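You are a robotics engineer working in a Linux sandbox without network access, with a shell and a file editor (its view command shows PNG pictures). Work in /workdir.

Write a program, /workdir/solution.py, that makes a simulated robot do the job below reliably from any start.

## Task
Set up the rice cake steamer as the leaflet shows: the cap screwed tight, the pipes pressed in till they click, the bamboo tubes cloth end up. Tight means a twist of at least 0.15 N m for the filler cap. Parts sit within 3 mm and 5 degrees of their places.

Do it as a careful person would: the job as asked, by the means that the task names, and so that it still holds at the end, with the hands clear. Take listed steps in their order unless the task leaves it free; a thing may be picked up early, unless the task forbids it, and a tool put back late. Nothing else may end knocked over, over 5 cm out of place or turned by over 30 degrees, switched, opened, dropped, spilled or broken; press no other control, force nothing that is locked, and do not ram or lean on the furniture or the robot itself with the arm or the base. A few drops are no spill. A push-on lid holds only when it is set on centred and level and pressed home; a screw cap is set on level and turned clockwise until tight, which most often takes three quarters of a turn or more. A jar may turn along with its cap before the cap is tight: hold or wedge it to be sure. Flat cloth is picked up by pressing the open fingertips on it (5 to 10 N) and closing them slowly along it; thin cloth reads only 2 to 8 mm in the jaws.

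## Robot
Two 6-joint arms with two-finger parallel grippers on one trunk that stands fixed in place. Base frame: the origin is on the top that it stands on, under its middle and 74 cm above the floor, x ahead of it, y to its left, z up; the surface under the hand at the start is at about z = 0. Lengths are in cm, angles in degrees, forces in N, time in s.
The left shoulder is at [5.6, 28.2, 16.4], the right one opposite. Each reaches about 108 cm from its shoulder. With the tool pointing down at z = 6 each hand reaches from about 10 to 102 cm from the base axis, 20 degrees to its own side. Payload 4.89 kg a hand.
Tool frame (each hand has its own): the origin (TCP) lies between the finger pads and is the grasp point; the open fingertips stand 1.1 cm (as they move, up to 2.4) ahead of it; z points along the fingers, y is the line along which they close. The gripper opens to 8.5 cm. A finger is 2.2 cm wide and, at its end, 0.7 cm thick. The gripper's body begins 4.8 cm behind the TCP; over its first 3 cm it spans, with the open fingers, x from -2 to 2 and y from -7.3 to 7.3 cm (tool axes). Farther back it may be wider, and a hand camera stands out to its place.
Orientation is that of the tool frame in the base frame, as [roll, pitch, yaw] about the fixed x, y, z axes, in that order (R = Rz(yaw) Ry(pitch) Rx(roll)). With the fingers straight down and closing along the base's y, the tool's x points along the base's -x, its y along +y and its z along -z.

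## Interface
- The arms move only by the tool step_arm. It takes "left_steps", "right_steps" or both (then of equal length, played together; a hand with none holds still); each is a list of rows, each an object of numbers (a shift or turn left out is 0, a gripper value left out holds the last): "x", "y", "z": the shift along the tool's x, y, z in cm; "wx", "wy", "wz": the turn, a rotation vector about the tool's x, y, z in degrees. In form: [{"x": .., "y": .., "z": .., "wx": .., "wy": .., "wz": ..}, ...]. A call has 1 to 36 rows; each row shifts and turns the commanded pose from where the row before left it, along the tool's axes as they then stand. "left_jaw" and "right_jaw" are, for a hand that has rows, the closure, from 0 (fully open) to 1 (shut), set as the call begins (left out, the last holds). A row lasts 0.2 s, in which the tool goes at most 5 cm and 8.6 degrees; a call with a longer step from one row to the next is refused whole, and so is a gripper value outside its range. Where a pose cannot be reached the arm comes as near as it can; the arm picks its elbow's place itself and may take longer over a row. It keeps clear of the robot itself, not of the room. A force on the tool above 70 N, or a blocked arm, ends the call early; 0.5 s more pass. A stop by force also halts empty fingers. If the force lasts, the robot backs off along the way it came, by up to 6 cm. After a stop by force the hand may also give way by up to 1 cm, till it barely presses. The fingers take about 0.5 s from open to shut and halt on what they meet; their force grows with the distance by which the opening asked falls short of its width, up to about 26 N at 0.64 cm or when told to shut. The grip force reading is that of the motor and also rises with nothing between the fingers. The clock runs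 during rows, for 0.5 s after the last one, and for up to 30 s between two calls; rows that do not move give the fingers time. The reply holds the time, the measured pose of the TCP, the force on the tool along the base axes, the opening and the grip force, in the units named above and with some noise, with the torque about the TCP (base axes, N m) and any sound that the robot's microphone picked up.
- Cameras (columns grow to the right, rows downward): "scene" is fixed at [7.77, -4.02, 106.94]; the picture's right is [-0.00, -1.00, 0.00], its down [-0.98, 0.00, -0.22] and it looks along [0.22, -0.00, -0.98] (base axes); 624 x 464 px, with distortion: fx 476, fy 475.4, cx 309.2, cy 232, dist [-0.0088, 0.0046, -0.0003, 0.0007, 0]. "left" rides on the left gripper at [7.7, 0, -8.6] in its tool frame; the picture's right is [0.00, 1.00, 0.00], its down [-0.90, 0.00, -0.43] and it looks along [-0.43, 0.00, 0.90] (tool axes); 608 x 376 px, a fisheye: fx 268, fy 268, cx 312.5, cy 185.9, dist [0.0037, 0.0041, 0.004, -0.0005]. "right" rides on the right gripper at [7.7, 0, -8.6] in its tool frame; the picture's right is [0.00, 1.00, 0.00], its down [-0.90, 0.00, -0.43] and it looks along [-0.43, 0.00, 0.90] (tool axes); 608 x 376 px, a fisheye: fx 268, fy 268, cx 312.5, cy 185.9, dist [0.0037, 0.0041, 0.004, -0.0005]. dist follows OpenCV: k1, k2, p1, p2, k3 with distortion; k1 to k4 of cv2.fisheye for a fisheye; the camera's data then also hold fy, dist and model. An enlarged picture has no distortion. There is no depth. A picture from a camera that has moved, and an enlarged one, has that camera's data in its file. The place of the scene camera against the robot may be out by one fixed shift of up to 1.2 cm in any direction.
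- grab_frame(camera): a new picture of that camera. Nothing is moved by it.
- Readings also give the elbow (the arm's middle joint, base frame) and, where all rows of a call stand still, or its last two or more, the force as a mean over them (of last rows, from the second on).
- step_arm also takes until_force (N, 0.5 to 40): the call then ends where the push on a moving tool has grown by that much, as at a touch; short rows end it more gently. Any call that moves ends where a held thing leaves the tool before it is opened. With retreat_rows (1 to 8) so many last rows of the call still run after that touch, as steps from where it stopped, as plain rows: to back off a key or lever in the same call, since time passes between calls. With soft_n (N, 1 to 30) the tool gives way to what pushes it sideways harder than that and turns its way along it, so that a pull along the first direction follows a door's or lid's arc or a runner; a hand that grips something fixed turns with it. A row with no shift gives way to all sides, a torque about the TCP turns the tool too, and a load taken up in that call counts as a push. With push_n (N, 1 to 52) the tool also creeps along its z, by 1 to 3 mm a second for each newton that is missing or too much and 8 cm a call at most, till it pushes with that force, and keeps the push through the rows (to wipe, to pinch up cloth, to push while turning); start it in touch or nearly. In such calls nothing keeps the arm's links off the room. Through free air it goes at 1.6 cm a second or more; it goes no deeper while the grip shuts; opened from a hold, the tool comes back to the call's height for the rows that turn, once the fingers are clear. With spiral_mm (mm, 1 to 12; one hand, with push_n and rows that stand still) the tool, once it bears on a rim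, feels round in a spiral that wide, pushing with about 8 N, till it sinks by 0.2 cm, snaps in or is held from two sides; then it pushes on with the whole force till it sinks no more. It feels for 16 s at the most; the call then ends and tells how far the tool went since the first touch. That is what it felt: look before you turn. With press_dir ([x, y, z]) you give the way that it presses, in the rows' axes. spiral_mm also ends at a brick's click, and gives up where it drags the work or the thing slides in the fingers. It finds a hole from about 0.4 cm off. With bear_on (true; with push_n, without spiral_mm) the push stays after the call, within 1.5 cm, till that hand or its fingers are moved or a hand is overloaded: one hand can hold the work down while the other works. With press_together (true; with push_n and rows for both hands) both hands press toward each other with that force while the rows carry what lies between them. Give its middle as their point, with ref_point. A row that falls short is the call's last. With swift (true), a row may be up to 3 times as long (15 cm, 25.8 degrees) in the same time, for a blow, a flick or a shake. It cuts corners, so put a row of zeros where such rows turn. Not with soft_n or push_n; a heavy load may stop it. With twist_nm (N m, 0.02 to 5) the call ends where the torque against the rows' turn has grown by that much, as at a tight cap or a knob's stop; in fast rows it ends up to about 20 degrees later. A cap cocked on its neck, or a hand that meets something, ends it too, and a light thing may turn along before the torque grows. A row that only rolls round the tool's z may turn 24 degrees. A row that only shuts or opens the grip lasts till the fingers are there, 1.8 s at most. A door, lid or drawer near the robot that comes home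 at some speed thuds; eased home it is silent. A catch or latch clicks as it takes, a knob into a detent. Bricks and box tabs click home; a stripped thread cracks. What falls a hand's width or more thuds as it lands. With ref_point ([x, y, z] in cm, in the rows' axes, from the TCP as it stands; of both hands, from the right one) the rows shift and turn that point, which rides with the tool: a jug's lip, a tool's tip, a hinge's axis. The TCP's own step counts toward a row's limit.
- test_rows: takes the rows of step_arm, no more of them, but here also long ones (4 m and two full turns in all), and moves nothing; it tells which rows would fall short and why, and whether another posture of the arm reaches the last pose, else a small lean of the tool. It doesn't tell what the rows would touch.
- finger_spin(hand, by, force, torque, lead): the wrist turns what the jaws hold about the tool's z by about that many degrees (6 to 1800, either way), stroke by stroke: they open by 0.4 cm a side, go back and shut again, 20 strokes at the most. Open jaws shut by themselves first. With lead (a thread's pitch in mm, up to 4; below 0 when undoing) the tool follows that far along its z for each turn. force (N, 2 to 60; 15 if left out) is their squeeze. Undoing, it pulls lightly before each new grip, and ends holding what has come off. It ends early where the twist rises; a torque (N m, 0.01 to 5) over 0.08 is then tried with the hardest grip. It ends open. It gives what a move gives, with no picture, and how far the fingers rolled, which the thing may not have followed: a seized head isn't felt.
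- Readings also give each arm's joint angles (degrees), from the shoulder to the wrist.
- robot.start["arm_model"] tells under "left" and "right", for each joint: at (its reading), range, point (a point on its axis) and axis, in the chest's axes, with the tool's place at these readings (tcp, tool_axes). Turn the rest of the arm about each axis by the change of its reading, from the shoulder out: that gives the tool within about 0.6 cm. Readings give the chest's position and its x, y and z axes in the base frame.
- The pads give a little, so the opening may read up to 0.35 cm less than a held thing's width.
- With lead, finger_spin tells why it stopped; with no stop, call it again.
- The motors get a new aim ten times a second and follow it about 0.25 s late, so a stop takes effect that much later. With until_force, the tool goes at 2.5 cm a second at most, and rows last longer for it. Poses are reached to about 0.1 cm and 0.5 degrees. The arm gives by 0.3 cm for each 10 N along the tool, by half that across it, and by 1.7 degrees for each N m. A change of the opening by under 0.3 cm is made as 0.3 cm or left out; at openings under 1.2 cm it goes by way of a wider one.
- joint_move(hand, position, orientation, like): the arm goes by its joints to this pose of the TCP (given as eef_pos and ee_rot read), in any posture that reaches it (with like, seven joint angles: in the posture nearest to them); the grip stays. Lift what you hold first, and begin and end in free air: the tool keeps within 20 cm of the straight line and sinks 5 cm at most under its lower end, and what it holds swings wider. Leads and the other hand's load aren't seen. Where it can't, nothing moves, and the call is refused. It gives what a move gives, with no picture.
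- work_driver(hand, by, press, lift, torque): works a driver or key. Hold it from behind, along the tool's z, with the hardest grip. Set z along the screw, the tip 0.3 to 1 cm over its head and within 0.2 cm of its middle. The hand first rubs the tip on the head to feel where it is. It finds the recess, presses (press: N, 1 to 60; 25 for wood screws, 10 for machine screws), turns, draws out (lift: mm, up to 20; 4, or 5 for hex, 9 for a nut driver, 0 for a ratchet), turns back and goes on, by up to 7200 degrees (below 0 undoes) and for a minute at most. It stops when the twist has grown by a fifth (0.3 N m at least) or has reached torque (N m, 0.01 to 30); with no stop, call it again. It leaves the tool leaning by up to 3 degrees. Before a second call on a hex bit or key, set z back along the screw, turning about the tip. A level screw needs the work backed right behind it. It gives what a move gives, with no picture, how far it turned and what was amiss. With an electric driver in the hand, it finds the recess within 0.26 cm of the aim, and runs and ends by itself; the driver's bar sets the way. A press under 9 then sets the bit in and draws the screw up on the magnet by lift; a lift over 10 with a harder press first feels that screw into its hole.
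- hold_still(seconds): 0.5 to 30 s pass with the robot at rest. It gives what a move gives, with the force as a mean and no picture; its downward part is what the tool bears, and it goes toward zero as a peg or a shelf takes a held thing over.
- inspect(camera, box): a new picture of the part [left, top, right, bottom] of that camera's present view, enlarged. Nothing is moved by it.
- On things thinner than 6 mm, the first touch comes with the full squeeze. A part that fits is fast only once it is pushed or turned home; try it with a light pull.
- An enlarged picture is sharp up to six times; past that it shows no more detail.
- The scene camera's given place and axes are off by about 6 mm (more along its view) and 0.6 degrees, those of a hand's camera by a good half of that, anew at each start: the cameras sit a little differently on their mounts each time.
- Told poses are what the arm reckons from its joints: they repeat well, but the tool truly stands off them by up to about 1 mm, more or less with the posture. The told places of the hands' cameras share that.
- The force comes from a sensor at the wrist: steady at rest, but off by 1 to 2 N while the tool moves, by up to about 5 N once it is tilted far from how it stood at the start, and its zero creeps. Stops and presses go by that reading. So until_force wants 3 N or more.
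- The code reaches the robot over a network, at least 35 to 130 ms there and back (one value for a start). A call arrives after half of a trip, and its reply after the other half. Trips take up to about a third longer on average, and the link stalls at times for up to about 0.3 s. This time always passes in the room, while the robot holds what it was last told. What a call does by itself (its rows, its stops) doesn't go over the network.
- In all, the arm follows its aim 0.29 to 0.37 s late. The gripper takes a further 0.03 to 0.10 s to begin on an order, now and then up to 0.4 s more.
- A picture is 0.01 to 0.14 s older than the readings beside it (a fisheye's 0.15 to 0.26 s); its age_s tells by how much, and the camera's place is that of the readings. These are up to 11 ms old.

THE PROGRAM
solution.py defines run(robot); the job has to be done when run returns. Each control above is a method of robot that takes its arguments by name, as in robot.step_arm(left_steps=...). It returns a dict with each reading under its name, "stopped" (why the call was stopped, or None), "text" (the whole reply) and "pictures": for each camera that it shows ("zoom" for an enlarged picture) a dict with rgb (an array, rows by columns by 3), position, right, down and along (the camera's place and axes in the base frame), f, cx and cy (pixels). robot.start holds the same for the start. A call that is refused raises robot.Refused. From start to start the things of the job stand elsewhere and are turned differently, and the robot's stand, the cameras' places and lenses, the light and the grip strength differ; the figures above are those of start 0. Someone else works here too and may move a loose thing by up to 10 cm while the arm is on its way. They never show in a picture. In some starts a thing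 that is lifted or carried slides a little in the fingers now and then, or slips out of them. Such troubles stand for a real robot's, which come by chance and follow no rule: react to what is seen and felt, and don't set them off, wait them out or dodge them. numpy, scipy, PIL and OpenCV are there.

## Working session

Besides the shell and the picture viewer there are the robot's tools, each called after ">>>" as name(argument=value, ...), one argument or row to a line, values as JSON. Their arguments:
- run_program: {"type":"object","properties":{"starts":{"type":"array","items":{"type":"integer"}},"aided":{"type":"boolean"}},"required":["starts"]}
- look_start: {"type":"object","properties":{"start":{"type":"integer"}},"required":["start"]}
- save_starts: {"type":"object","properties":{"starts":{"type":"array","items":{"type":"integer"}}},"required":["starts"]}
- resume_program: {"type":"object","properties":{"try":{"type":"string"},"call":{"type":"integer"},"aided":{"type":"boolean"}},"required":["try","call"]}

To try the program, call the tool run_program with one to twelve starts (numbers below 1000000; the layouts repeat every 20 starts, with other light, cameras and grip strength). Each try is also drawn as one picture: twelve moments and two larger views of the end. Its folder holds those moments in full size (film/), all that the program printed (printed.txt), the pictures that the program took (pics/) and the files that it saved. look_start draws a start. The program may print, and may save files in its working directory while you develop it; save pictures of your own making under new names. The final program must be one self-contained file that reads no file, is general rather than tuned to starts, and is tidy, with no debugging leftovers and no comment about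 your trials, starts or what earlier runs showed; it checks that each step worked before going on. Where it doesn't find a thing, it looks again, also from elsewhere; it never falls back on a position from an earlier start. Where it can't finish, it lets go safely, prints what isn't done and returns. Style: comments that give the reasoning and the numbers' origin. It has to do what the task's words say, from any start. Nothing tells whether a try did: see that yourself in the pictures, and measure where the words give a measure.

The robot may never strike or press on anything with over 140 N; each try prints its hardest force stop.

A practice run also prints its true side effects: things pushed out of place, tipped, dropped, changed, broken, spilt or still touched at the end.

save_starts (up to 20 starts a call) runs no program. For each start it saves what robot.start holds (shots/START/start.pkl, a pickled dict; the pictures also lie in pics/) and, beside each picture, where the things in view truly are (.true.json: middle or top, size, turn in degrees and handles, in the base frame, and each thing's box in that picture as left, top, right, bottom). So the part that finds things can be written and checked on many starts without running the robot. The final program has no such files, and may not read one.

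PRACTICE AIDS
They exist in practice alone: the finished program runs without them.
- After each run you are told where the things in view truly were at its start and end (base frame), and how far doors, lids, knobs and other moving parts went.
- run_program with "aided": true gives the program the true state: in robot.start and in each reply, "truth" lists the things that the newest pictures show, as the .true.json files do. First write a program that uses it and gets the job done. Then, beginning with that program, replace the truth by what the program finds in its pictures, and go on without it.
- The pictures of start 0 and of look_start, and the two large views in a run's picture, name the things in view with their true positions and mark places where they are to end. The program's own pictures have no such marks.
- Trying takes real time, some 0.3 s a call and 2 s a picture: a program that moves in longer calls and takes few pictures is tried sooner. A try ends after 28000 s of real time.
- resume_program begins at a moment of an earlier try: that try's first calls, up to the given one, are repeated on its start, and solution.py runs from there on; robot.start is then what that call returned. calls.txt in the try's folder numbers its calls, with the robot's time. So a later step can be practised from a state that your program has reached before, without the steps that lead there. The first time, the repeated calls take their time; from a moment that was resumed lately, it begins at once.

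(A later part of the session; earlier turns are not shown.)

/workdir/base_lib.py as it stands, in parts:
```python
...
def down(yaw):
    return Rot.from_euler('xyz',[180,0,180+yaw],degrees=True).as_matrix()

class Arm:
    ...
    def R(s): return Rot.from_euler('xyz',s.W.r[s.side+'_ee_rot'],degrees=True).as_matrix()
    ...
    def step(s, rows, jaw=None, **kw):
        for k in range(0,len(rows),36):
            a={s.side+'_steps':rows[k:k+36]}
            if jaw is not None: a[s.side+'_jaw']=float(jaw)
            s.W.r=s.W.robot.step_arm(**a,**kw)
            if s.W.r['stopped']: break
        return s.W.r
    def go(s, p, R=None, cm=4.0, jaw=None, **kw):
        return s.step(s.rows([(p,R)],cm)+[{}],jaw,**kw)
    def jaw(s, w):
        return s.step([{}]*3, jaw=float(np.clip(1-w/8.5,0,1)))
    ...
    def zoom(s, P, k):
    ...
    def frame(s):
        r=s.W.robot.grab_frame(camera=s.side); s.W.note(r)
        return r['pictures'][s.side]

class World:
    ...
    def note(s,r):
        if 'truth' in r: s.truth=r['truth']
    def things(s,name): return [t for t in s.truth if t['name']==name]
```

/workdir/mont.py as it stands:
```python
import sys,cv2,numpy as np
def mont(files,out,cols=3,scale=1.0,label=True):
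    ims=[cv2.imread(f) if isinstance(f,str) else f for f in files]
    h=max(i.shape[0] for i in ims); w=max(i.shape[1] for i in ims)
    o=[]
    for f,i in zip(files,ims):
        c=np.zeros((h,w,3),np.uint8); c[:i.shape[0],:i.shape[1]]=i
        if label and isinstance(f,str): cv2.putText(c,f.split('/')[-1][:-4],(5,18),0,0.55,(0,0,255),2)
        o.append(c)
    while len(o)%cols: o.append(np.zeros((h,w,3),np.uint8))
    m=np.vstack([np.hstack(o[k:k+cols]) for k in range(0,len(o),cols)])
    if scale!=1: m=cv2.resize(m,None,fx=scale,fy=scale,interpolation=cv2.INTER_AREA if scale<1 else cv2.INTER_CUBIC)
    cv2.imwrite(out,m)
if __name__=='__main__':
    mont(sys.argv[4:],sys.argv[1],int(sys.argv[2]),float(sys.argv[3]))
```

View /workdir/view/a.png

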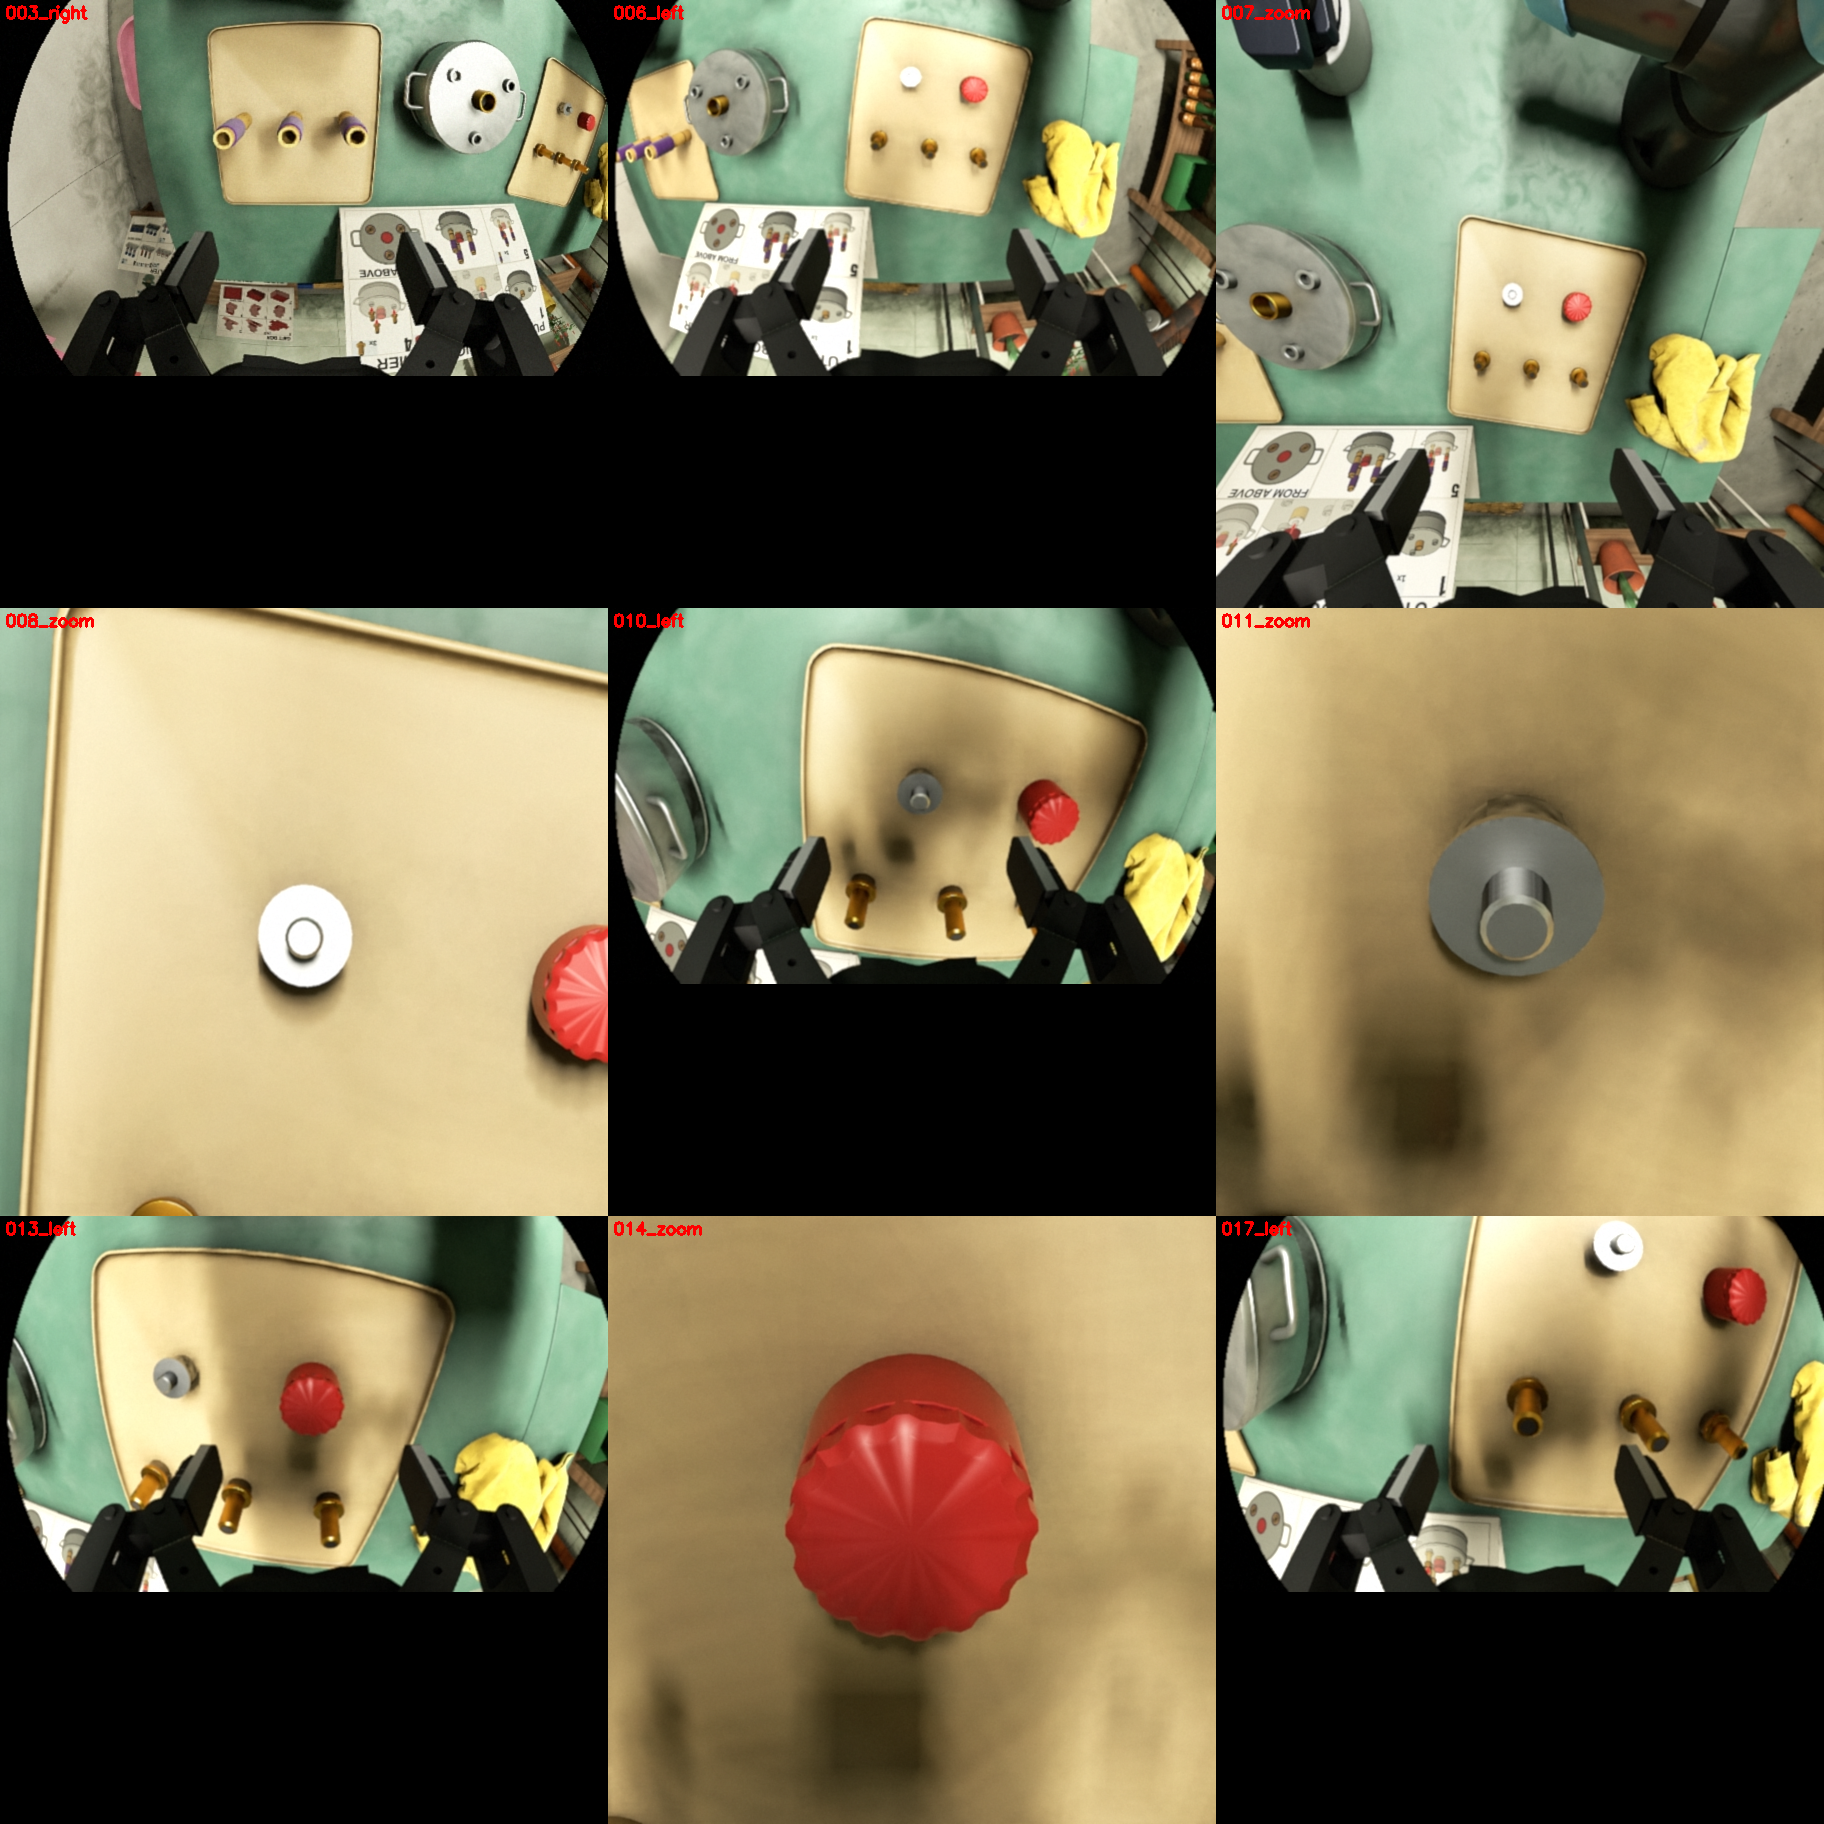

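View /workdir/view/b.png

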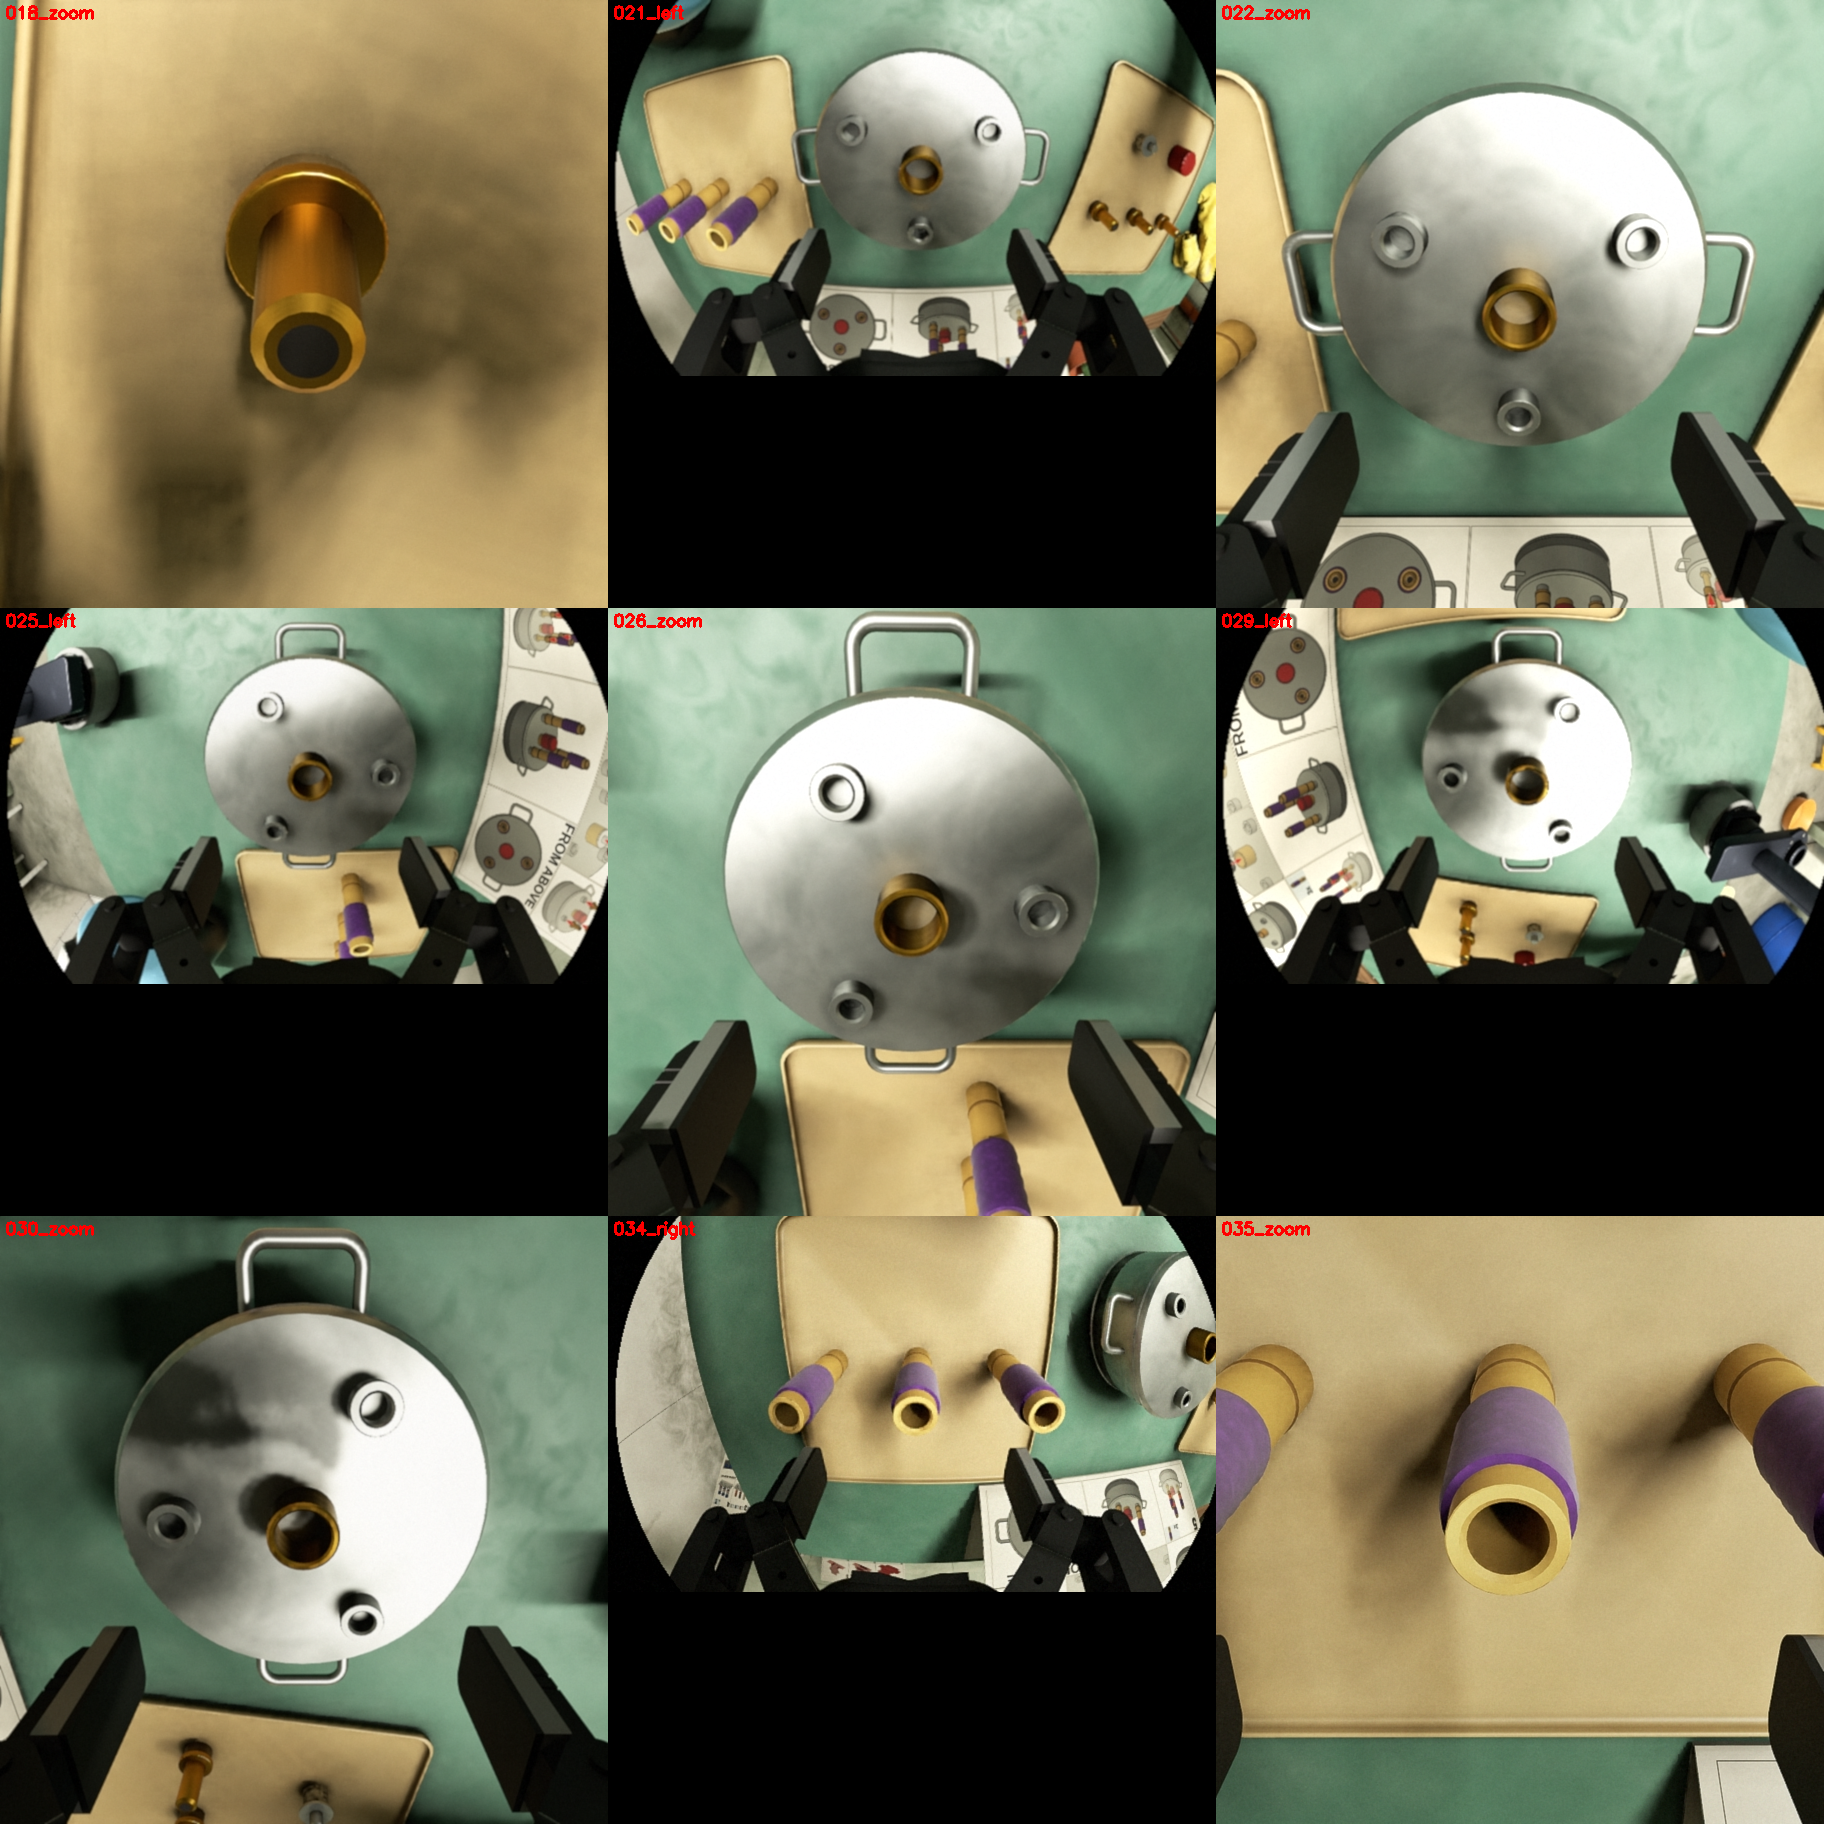

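```bash
cd /workdir; cat > dev.py <<'EOF'
import json,cv2,numpy as np
def load(path):
    p=json.load(open(path[:-4]+'.json'))
    for k in ('position','right','down','along','dist'):
        if k in p: p[k]=np.array(p[k],float)
    p['rgb']=cv2.imread(path)[...,::-1].copy()
    return p
def ray(p,u,v):
    return p['right']*(u-p['cx'])/p['f']+p['down']*(v-p['cy'])/p['f']+p['along']
def onz(p,u,v,z):
    d=ray(p,u,v); return p['position']+d*(z-p['position'][2])/d[2]
def ony(p,u,v,y):
    d=ray(p,u,v); return p['position']+d*(y-p['position'][1])/d[1]
EOF
python3 -c "
from dev import *
p=load('runs/005_start0/pics/022_zoom.png')
print(onz(p,1519-1216,317,10.9))
for u,v in ((1398,243),(1641,243),(1519,415)): print(onz(p,u-1216,v,9.5))
p=load('runs/004_start7/pics/002_zoom.png')
for u,v in ((1491,176),(1617,176),(1554,176),(1554,262)): print(ony(p,u-1248,v,1.2))
for u,v in ((1730,201),(1815,201),(1772,201),(1772,240)): print(ony(p,u-1248,v,1.83))
"
cat > ex2.py <<'EOF'
def run(robot):
    W=World(robot); L,R=W.L,W.R
    B=np.array(W.things('tin boiler')[0]['centre']); C=np.array(W.things('filler cap')[0]['centre']); S=np.array(W.things('filler sieve')[0]['centre'])
    P=[np.array(t['centre']) for t in W.things('steam pipe')]; T=[np.array(t['centre']) for t in W.things('bamboo tube')]
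    R.go(R.pos+[0,0,5]); R.go([33,-25,36],down(0))
    side=np.array([[-1,0,0],[0,0,1],[0,1,0]],float).T
    R.go([36,-8,26],side); print(W.r['text'])
    for X,z,dz in ((S,3.9,2),(C,2.9,1),(P[2],4.9,2)):
        L.go([X[0],X[1],12],down(0)); L.jaw(6); L.go([X[0],X[1],z],down(0),cm=2);L.go([X[0],X[1],z],down(0)); L.zoom(L.pos,3); L.jaw(0); print('grip',L.pos,L.width,W.r['left_grasp_force'],L.force,W.r['stopped'])
        L.go([X[0],X[1],12],down(0),cm=2); print(W.r['stopped'],L.width,L.force); L.zoom(L.pos+[0,0,-1],3)
        L.go([X[0],X[1],26+dz],down(0)); L.go([36,4,26+dz],down(0)); print(L.pos); R.zoom([36,4,26.5],3.5); print([t for t in W.truth if abs(t['centre'][2]-26)<4])
        L.go([X[0],X[1],26+dz],down(0)); L.go([X[0],X[1],z+3],down(0));L.go([X[0],X[1],z+3],down(0));L.go([X[0],X[1],z],down(0),until_force=5); print(W.r['text'][:400]); L.jaw(6); L.go([X[0],X[1],12])
    L.go([33,25,30])
    R.go([B[0]+6,B[1]-22,15],side); R.zoom([B[0],B[1],9],2); R.zoom([B[0],B[1],9],3.5); R.go([B[0]+6,B[1]-22,30],side); 
EOF
cat base_lib.py ex2.py > solution.py; sed -i 's/R.go(\[B\[0\]+6,B\[1\]-22,15\],side); R.zoom.*/pass/' solution.py; tail -3 solution.py
```

```text
[28.15612517 -9.5532736  10.9       ]
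[ 25.29779775 -14.77560666   9.5       ]
[25.281958 -4.306022  9.5     ]
[34.24868473 -9.5463248   9.5       ]
[35.57076103  1.2        11.91287281]
[38.8423484   1.2        11.69520156]
[37.19929873  1.2        11.80451995]
[37.21033649  1.2         9.55079072]
[42.0407171   1.83       10.64685591]
[44.33830148  1.83       10.48992599]
[43.17249705  1.83       10.56955292]
[43.19403029  1.83        9.52248818]
        L.go([X[0],X[1],26+dz],down(0)); L.go([X[0],X[1],z+3],down(0));L.go([X[0],X[1],z+3],down(0));L.go([X[0],X[1],z],down(0),until_force=5); print(W.r['text'][:400]); L.jaw(6); L.go([X[0],X[1],12])
    L.go([33,25,30])
    pass
```

>>> run_program(
  starts=[0],
  aided=true,
)

```text
start 0: the program ran to its end; ended at 81 s after 55 calls; force stops 0; side effects: none; picture: runs/006_start0/film.png
truly, at the start (base frame, cm): tin boiler middle [28.2, -9.5, 5.5], turned -90.0 degrees; bamboo tube middle [34.0, -29.0, 6.4], turned -90.0 degrees; bamboo tube middle [34.0, -37.5, 6.4], turned -90.0 degrees; bamboo tube middle [34.0, -46.0, 6.4], turned -90.0 degrees; filler sieve middle [27.0, 20.8, 2.1], turned -100.0 degrees; steam pipe middle [40.1, 32.2, 3.1], turned -100.0 degrees; steam pipe middle [38.7, 23.8, 3.1], turned -100.0 degrees; steam pipe middle [37.2, 15.4, 3.1], turned -100.0 degrees; filler cap middle [28.7, 30.6, 2.1], turned -100.0 degrees; steamer leaflet middle [60.6, -8.4, 13.3], turned -90.0 degrees; beige parts tray middle [34.7, 24.5, 0.8], turned -100.0 degrees; yellow t-shirt middle [46.0, 53.3, 2.6], its own corners (two of the hem, then the upper outer ends) [[42.5, 55.0, 0.2], [41.1, 53.1, 0.2], [45.9, 44.7, 0.1], [37.3, 63.0, 0.1]], the middle of its top edge [47.0, 58.7, 0.2], 24% lying open; beige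 peg tray middle [34.0, -37.5, 1.1], turned -90.0 degrees
truly, at the end (base frame, cm): tin boiler middle [28.2, -9.5, 5.5], turned -90.0 degrees; bamboo tube middle [34.0, -29.0, 6.4], turned -90.0 degrees; bamboo tube middle [34.0, -37.5, 6.4], turned -90.0 degrees; bamboo tube middle [34.0, -46.0, 6.4], turned -90.0 degrees; filler sieve middle [26.9, 20.8, 2.1], turned -100.0 degrees; steam pipe middle [40.1, 32.2, 3.1], turned -100.0 degrees; steam pipe middle [38.7, 23.8, 3.1], turned -100.0 degrees; steam pipe middle [37.2, 15.5, 3.1], turned -102.0 degrees; filler cap middle [28.6, 30.5, 2.1], turned -100.0 degrees; steamer leaflet middle [60.6, -8.4, 13.3], turned -90.0 degrees; beige parts tray middle [34.7, 24.5, 0.8], turned -100.0 degrees; beige peg tray middle [34.0, -37.5, 1.1], turned -90.0 degrees; yellow t-shirt middle [46.0, 53.3, 2.6], its own corners (two of the hem, then the upper outer ends) [[42.5, 55.0, 0.2], [41.1, 53.1, 0.2], [45.9, 44.7, 0.1], [37.3, 63.0, 0.1]], the middle of its top edge [47.0, 58.7, 0.2], 24% lying open
[-0.03, 0.03, 0.02]
left_width: 8.51
left_grasp_force: 0.0
left_joint angles: [1.6, 1.3, 0.0, 88.8, 90.1, 90.1, 1.6]
left_elbow: [6.89, 41.3, 58.92]
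right_eef_pos: [36.1, -7.97, 26.12]
right_ee_rot: [90.0, -0.1, 179.9]
right_ft_force: [1.0, -1.6, 6.9]
right_moment: [-0.96, -0.02, 0.15]
right_width: 8.51
right_grasp_force: 0.1
right_joint angles: [-7.0, -4.6, 0.0, 129.8, 35.5, 6.9, -89.6]
right_elbow: [2.69, -40.91, 58.81]
right joints allow a turn about the tool's z of: [270.0, -90.0]
chest position: [0.0, -0.0, 16.41]
chest axes: [[1.0, 0.0, 0.0], [0.0, 1.0, 0.0], [0.0, 0.0, 1.0]]
grip [27.03 20.77  3.93] 3.0 26.4 [-0.1  0.1  0.6] None
None 3.0 [ 0.2  0.3 -0.3]
[35.99  4.01 27.98]
[{'name': 'filler sieve', 'centre': [35.9, 4.0, 26.2], 'size': [3.0, 3.0, 3.4], 'yaw': -100.0, 'tilt': 0, 'foot_top_z': [24.5, 27.9]}]
t: 29.5
left_eef_pos: [26.92, 20.82, 3.93]
left_ee_rot: [179.6, -0.3, 180.0]
left_ft_force: [0.0, -0.1, 0.4]
left_moment: [-0.01, -0.03, 0.02]
left_width: 3.0
left_grasp_force: 25.5
left_joint angles: [18.8, -11.7, 0.0, 151.2, 139.1, 90.2, 18.8]
left_elbow: [-2.41, 44.11, 58.02]
right_eef_pos: [36.08, -8.01, 26.09]
right_ee_rot: [90.0, -0.2, 180.0]
right_ft_force: [1.3, -1.9, 7.0]
right_moment: [-
grip [28.78 30.61  2.91] 4.05 26.0 [-0.4  0.6  0.1] None
None 4.05 [ 0.  -0.1 -0.8]
[35.98  3.97 27.05]
[{'name': 'filler cap', 'centre': [35.9, 3.9, 26.3], 'size': [4.1, 4.1, 3.4], 'yaw': -100.0, 'tilt': 0, 'foot_top_z': [24.6, 28.0]}]
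t: 53.7
left_eef_pos: [28.7, 30.56, 2.88]
left_ee_rot: [-179.8, -0.2, 180.0]
left_ft_force: [-0.8, 0.5, 1.0]
left_moment: [-0.09, -0.07, 0.0]
left_width: 4.05
left_grasp_force: 26.1
left_joint angles: [-5.3, -19.9, 0.0, 158.1, 138.0, 89.8, -5.3]
left_elbow: [-8.31, 39.98, 56.41]
right_eef_pos: [36.09, -8.03, 26.07]
right_ee_rot: [90.0, -0.2, 180.0]
right_ft_force: [1.2, -1.8, 7.3]
right_moment: [-
grip [37.14 15.43  4.89] 1.67 25.8 [0.3 0.6 0.7] None
None 1.67 [ 0.   0.2 -1. ]
[36.01  3.92 27.99]
[{'name': 'steam pipe', 'centre': [36.1, 3.9, 26.1], 'size': [2.9, 2.9, 5.1], 'yaw': -100.0, 'tilt': 0, 'foot_top_z': [23.6, 28.7]}]
t: 76.1
left_eef_pos: [37.16, 15.41, 5.82]
left_ee_rot: [179.8, 0.0, -180.0]
left_ft_force: [0.1, 0.4, -0.4]
left_moment: [-0.06, 0.01, 0.0]
left_width: 1.67
left_grasp_force: 25.7
left_joint angles: [21.5, 2.9, 0.0, 134.3, 137.2, 90.2, 21.5]
left_elbow: [7.8, 40.6, 58.8]
right_eef_pos: [36.09, -8.03, 26.07]
right_ee_rot: [90.0, -0.2, 180.0]
right_ft_force: [1.4, -1.9, 7.0]
right_moment: [-0.97, -
```

```bash
cd /workdir; d=$(ls -d runs/* | tail -1); echo $d; grep -v -e chest -e elbow $d/printed.txt | tail -n +9; python3 mont.py view/a.png 3 0.8 $(ls $d/pics/*.png | tail -n +4 | head -9)
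```

```text
runs/006_start0
right_eef_pos: [36.1, -7.97, 26.12]
right_ee_rot: [90.0, -0.1, 179.9]
right_ft_force: [1.0, -1.6, 6.9]
right_moment: [-0.96, -0.02, 0.15]
right_width: 8.51
right_grasp_force: 0.1
right_joint angles: [-7.0, -4.6, 0.0, 129.8, 35.5, 6.9, -89.6]
right joints allow a turn about the tool's z of: [270.0, -90.0]
grip [27.03 20.77  3.93] 3.0 26.4 [-0.1  0.1  0.6] None
None 3.0 [ 0.2  0.3 -0.3]
[35.99  4.01 27.98]
[{'name': 'filler sieve', 'centre': [35.9, 4.0, 26.2], 'size': [3.0, 3.0, 3.4], 'yaw': -100.0, 'tilt': 0, 'foot_top_z': [24.5, 27.9]}]
t: 29.5
left_eef_pos: [26.92, 20.82, 3.93]
left_ee_rot: [179.6, -0.3, 180.0]
left_ft_force: [0.0, -0.1, 0.4]
left_moment: [-0.01, -0.03, 0.02]
left_width: 3.0
left_grasp_force: 25.5
left_joint angles: [18.8, -11.7, 0.0, 151.2, 139.1, 90.2, 18.8]
right_eef_pos: [36.08, -8.01, 26.09]
right_ee_rot: [90.0, -0.2, 180.0]
right_ft_force: [1.3, -1.9, 7.0]
right_moment: [-
grip [28.78 30.61  2.91] 4.05 26.0 [-0.4  0.6  0.1] None
None 4.05 [ 0.  -0.1 -0.8]
[35.98  3.97 27.05]
[{'name': 'filler cap', 'centre': [35.9, 3.9, 26.3], 'size': [4.1, 4.1, 3.4], 'yaw': -100.0, 'tilt': 0, 'foot_top_z': [24.6, 28.0]}]
t: 53.7
left_eef_pos: [28.7, 30.56, 2.88]
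left_ee_rot: [-179.8, -0.2, 180.0]
left_ft_force: [-0.8, 0.5, 1.0]
left_moment: [-0.09, -0.07, 0.0]
left_width: 4.05
left_grasp_force: 26.1
left_joint angles: [-5.3, -19.9, 0.0, 158.1, 138.0, 89.8, -5.3]
right_eef_pos: [36.09, -8.03, 26.07]
right_ee_rot: [90.0, -0.2, 180.0]
right_ft_force: [1.2, -1.8, 7.3]
right_moment: [-
grip [37.14 15.43  4.89] 1.67 25.8 [0.3 0.6 0.7] None
None 1.67 [ 0.   0.2 -1. ]
[36.01  3.92 27.99]
[{'name': 'steam pipe', 'centre': [36.1, 3.9, 26.1], 'size': [2.9, 2.9, 5.1], 'yaw': -100.0, 'tilt': 0, 'foot_top_z': [23.6, 28.7]}]
t: 76.1
left_eef_pos: [37.16, 15.41, 5.82]
left_ee_rot: [179.8, 0.0, -180.0]
left_ft_force: [0.1, 0.4, -0.4]
left_moment: [-0.06, 0.01, 0.0]
left_width: 1.67
left_grasp_force: 25.7
left_joint angles: [21.5, 2.9, 0.0, 134.3, 137.2, 90.2, 21.5]
right_eef_pos: [36.09, -8.03, 26.07]
right_ee_rot: [90.0, -0.2, 180.0]
right_ft_force: [1.4, -1.9, 7.0]
right_moment: [-0.97, -
```

View /workdir/view/a.png

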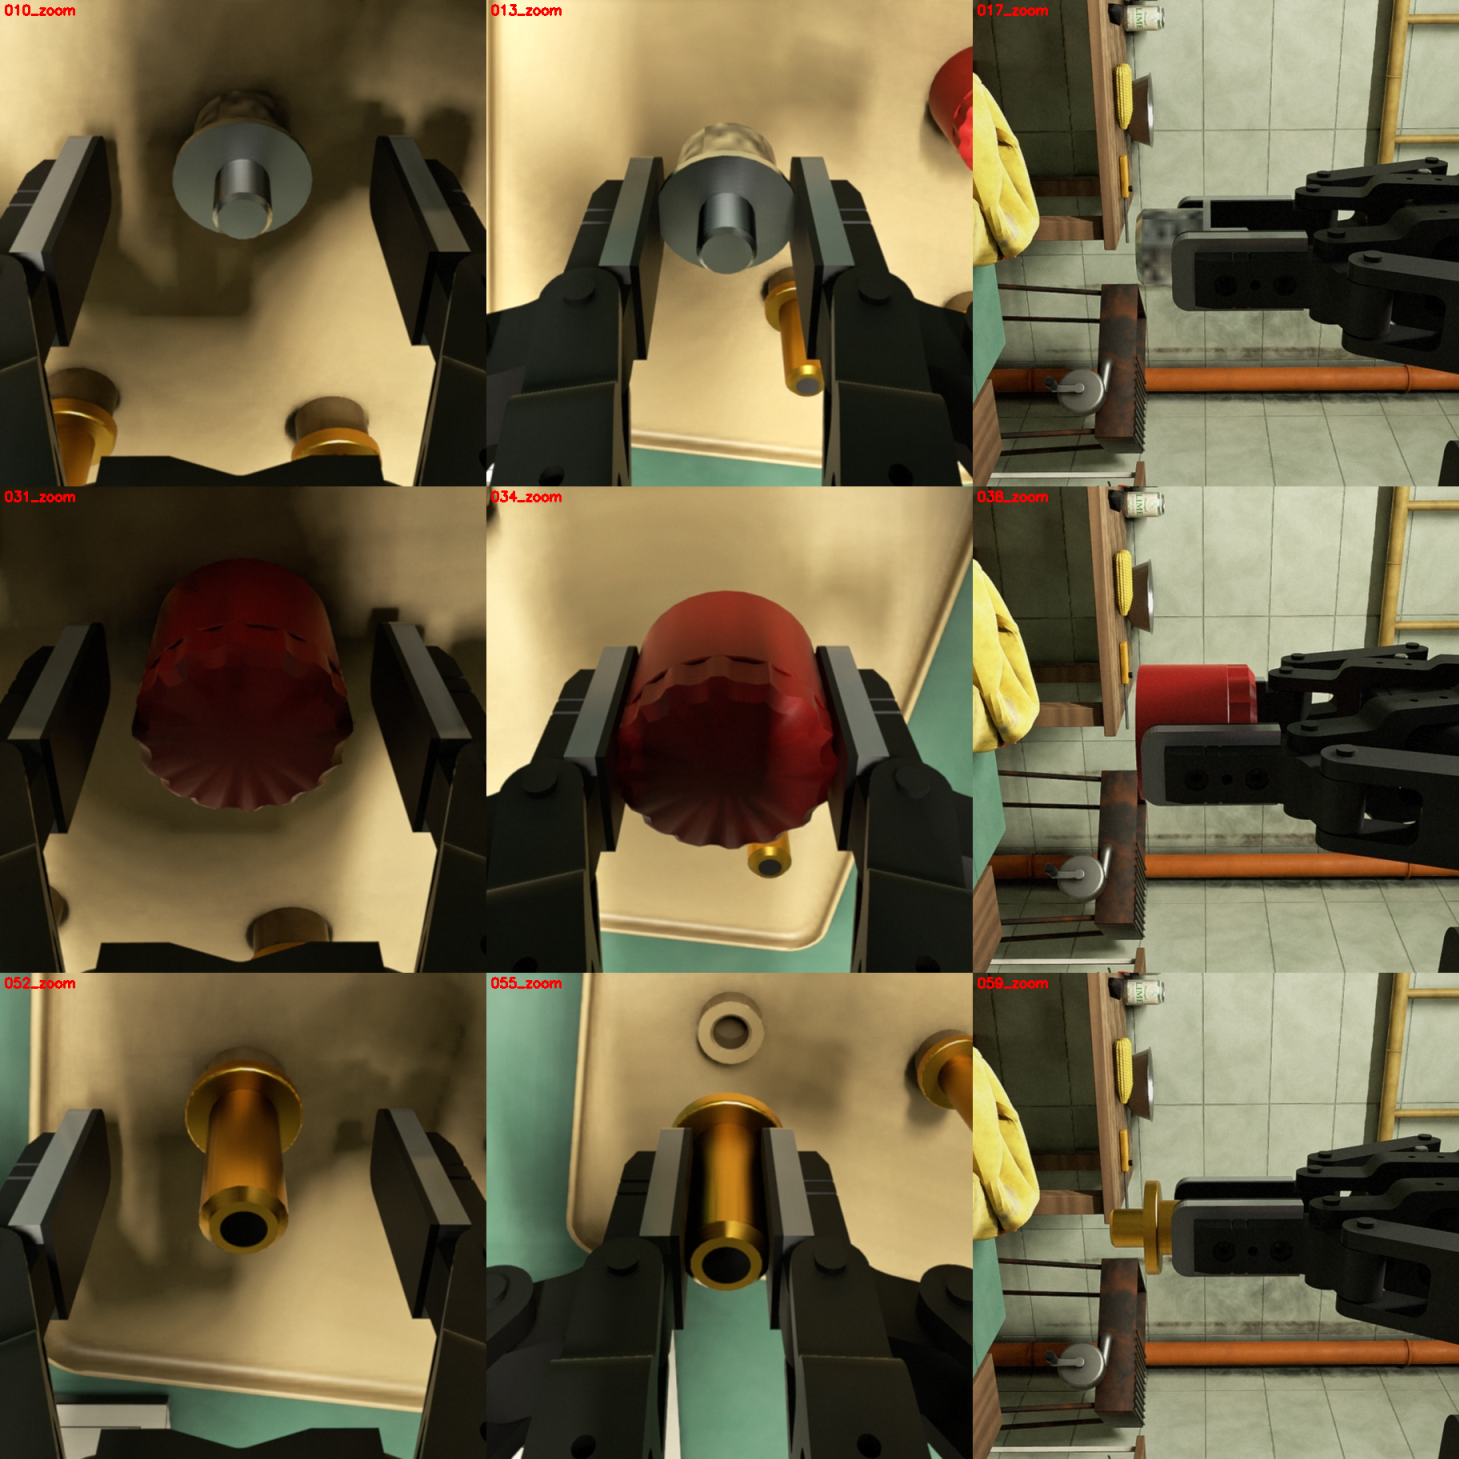

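```bash
cd /workdir; cat >> dev.py <<'EOF'
def proj(p,X):
    d=np.asarray(X,float)-p['position']; z=d@p['along']
    return np.stack([p['cx']+p['f']*(d@p['right'])/z,p['cy']+p['f']*(d@p['down'])/z],-1)
def sideview(p,base,rr=2.5,z0=-0.5,z1=6,s=100,gain=1.0):
    base=np.array(base,float); d=base-p['position']; d[2]=0; d/=np.linalg.norm(d); e=np.array([d[1],-d[0],0])
    a=np.arange(-rr,rr,1/s); z=np.arange(z1,z0,-1/s); A,Z=np.meshgrid(a,z)
    uv=proj(p,base+A[...,None]*e+Z[...,None]*[0,0,1]).astype(np.float32)
    im=cv2.remap(p['rgb'],uv[...,0],uv[...,1],cv2.INTER_CUBIC)[...,::-1].copy()
    im=np.clip(im*gain,0,255).astype(np.uint8)
    for k in np.arange(np.ceil(z0*2)/2,z1,0.5):
        y=int((z1-k)*s); cv2.line(im,(0,y),(25,y),(255,255,0),1); cv2.putText(im,f'{k:.1f}',(26,y+4),0,0.4,(255,255,0))
        for j in np.arange(-int(rr*2)/2,rr,0.5): cv2.circle(im,(int((j+rr)*s),y),1,(0,255,0),-1)
    return im
EOF
python3 -c "
from dev import *
from mont import mont
a=sideview(load('runs/006_start0/pics/059_zoom.png'),[36.1,3.9,23.6],gain=1.5,z1=5)
b=sideview(load('runs/006_start0/pics/038_zoom.png'),[35.9,3.9,24.6],gain=1.5,z1=5)
p=load('runs/004_start7/pics/003_zoom.png')
c=sideview(p,[30.8,29.9,0.4+0.9],z1=5)
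p=load('runs/004_start7/pics/002_zoom.png')
d=sideview(p,[37.2,1.2,8.9],z1=5)
mont([a,b,c,d],'view/a.png',4,0.9)
"
```

```text
(no output)
```

View /workdir/view/a.png

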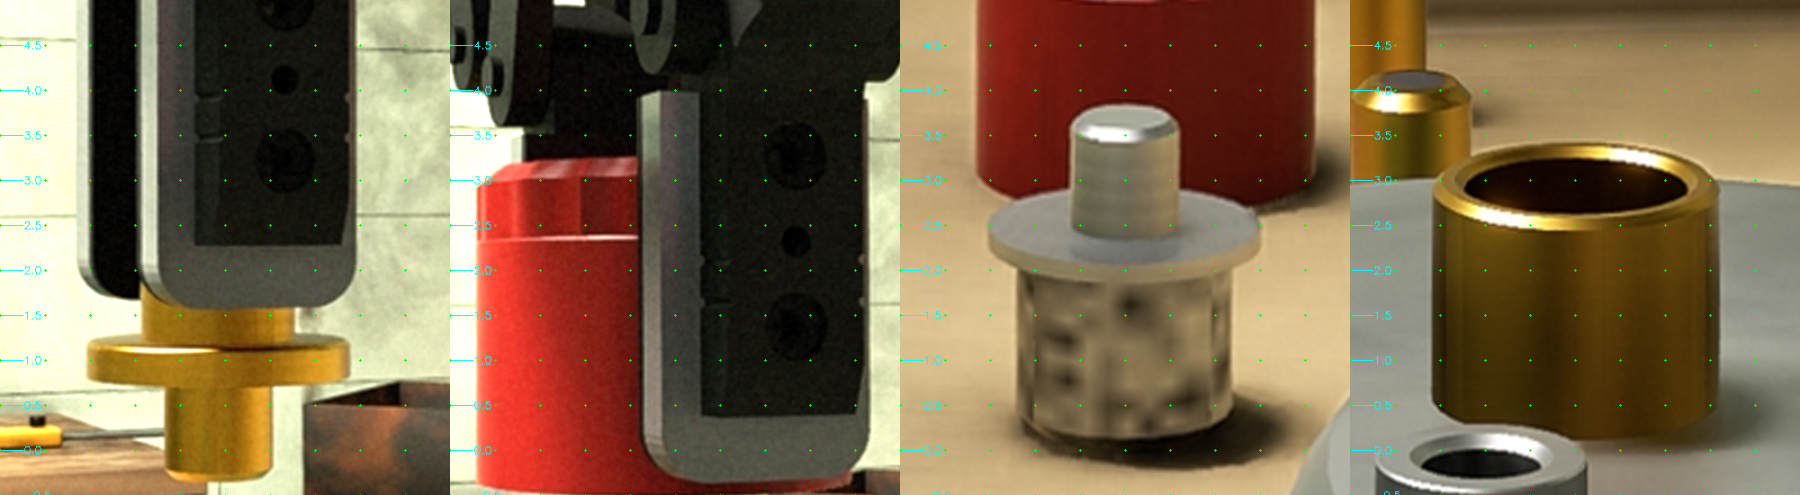

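```bash
cd /workdir; cat > ex3.py <<'EOF'
def short(W,side,tag=''):
    r=W.r; extra=[l for l in r['text'].split('\n') if not l.startswith(('left_','right_','chest','t:','left joints','right joints'))]
    print(tag,r['t'],r[side+'_eef_pos'],r[side+'_ee_rot'],'F',r[side+'_ft_force'],'M',r[side+'_moment'],'w',r[side+'_width'],r[side+'_grasp_force'],'STOP' if r['stopped'] else '',r['stopped'] or '',extra, [k for k in r if k not in W.robot.start and 'allow' not in k])
def tr(W,*names):
    W.note(W.r); print('   T',[(t['name'],t['centre'],t['yaw'],t['tilt'],t['foot_top_z']) for t in W.truth if t['name'] in names])
def run(robot):
    W=World(robot); L,R=W.L,W.R
    b=W.things('tin boiler')[0]; B=np.array(b['centre']); C=np.array(W.things('filler cap')[0]['centre']); S=np.array(W.things('filler sieve')[0]['centre'])
    P=[np.array(t['centre']) for t in W.things('steam pipe')]; T=[np.array(t['centre']) for t in W.things('bamboo tube')]
    socks=[B[:2]+6.0*np.array([np.cos(a),np.sin(a)]) for a in np.radians(b['yaw']+90+np.array([0,-120,120]))]
    D=down(0)
    R.go(R.pos+[0,0,5]); R.go([36,-35,36],D)
    X=S; L.go([X[0],X[1],12],D)
    for i in range(3): L.step([{}]); short(W,'left','zero')
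    for i in range(4): L.go([X[0],X[1],12],D); short(W,'left','again')
    for i in range(4): L.step([{'x':0.05}]); short(W,'left','x.05')
    def pick(A,X,z,up):
        A.go([X[0],X[1],up],D,jaw=0.35); A.go([X[0],X[1],z],D,cm=2); short(W,A.side,'at'); A.jaw(0); short(W,A.side,'grip'); A.go([X[0],X[1],up],D,cm=2); short(W,A.side,'lift')
    pick(L,S,5.1,17)
    L.go([B[0],B[1],17],D); L.go([B[0],B[1],16.2],D); short(W,'left','over'); L.zoom(L.pos+[0,0,-3],3)
    L.step([{'z':0.4}]*7,until_force=5); short(W,'left','in'); L.zoom(L.pos+[0,0,-3],3); tr(W,'filler sieve','tin boiler')
    L.jaw(3); L.go([B[0],B[1],19],D); L.zoom([B[0],B[1],10],3); tr(W,'filler sieve','tin boiler')
    pick(L,C,3.3,19)
    L.go([B[0],B[1],19],D); L.go([B[0],B[1],16],D); short(W,'left','over'); L.zoom(L.pos+[0,0,-3],3)
    L.step([{'z':0.4}]*12,until_force=5); short(W,'left','in'); L.zoom(L.pos+[0,0,-3],3); tr(W,'filler cap','tin boiler')
    print(W.r["left joints allow a turn about the tool's z of"])
    for i in range(6):
        L.step([{'wz':6}]*6,push_n=8,twist_nm=0.25); short(W,'left','turn'); L.frame(); tr(W,'filler cap','tin boiler')
        if W.r['stopped']: break
    for i in range(2):
        W.r=robot.finger_spin(hand='left',by=720,force=26,torque=0.25,lead=3); short(W,'left','spin'); L.frame(); tr(W,'filler cap','tin boiler')
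    L.jaw(6); L.go([B[0],B[1],20]); L.go([B[0],B[1],20],D); L.zoom([B[0],B[1],10],2); tr(W,'filler cap','tin boiler','filler sieve')
    b=W.things('tin boiler')[0]; B=np.array(b['centre']); socks=[B[:2]+6.0*np.array([np.cos(a),np.sin(a)]) for a in np.radians(b['yaw']+90+np.array([0,-120,120]))]
    for X,s in zip(P,socks):
        pick(L,X,4.6,20)
        L.go([s[0],s[1],20],D); L.go([s[0],s[1],14.5],D); L.go([s[0],s[1],14.5],D); short(W,'left','over'); L.zoom(L.pos+[0,0,-3],3)
        L.step([{'z':0.3}]*8,until_force=5); short(W,'left','in'); L.frame(); tr(W,'steam pipe')
        L.step([{}]*6,push_n=30); short(W,'left','push'); L.frame(); tr(W,'steam pipe')
        L.jaw(4); L.go([s[0],s[1],21],D)
    L.go([36,25,30],D)
    for X,s in zip(T,socks):
        pick(R,X,11,28)
        R.go([s[0],s[1],28],D); R.go([s[0],s[1],25.2],D); R.go([s[0],s[1],25.2],D); short(W,'right','over'); R.zoom(R.pos+[0,0,-7],3)
        R.step([{'z':0.4}]*14,until_force=5); short(W,'right','in'); R.frame(); tr(W,'bamboo tube')
        R.jaw(5); R.go([s[0],s[1],28],D)
    R.go([36,-30,32],D)
    robot.inspect(camera='scene',box=[270,180,390,290])
EOF
cat base_lib.py ex3.py > solution.py
```

```text
(no output)
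```

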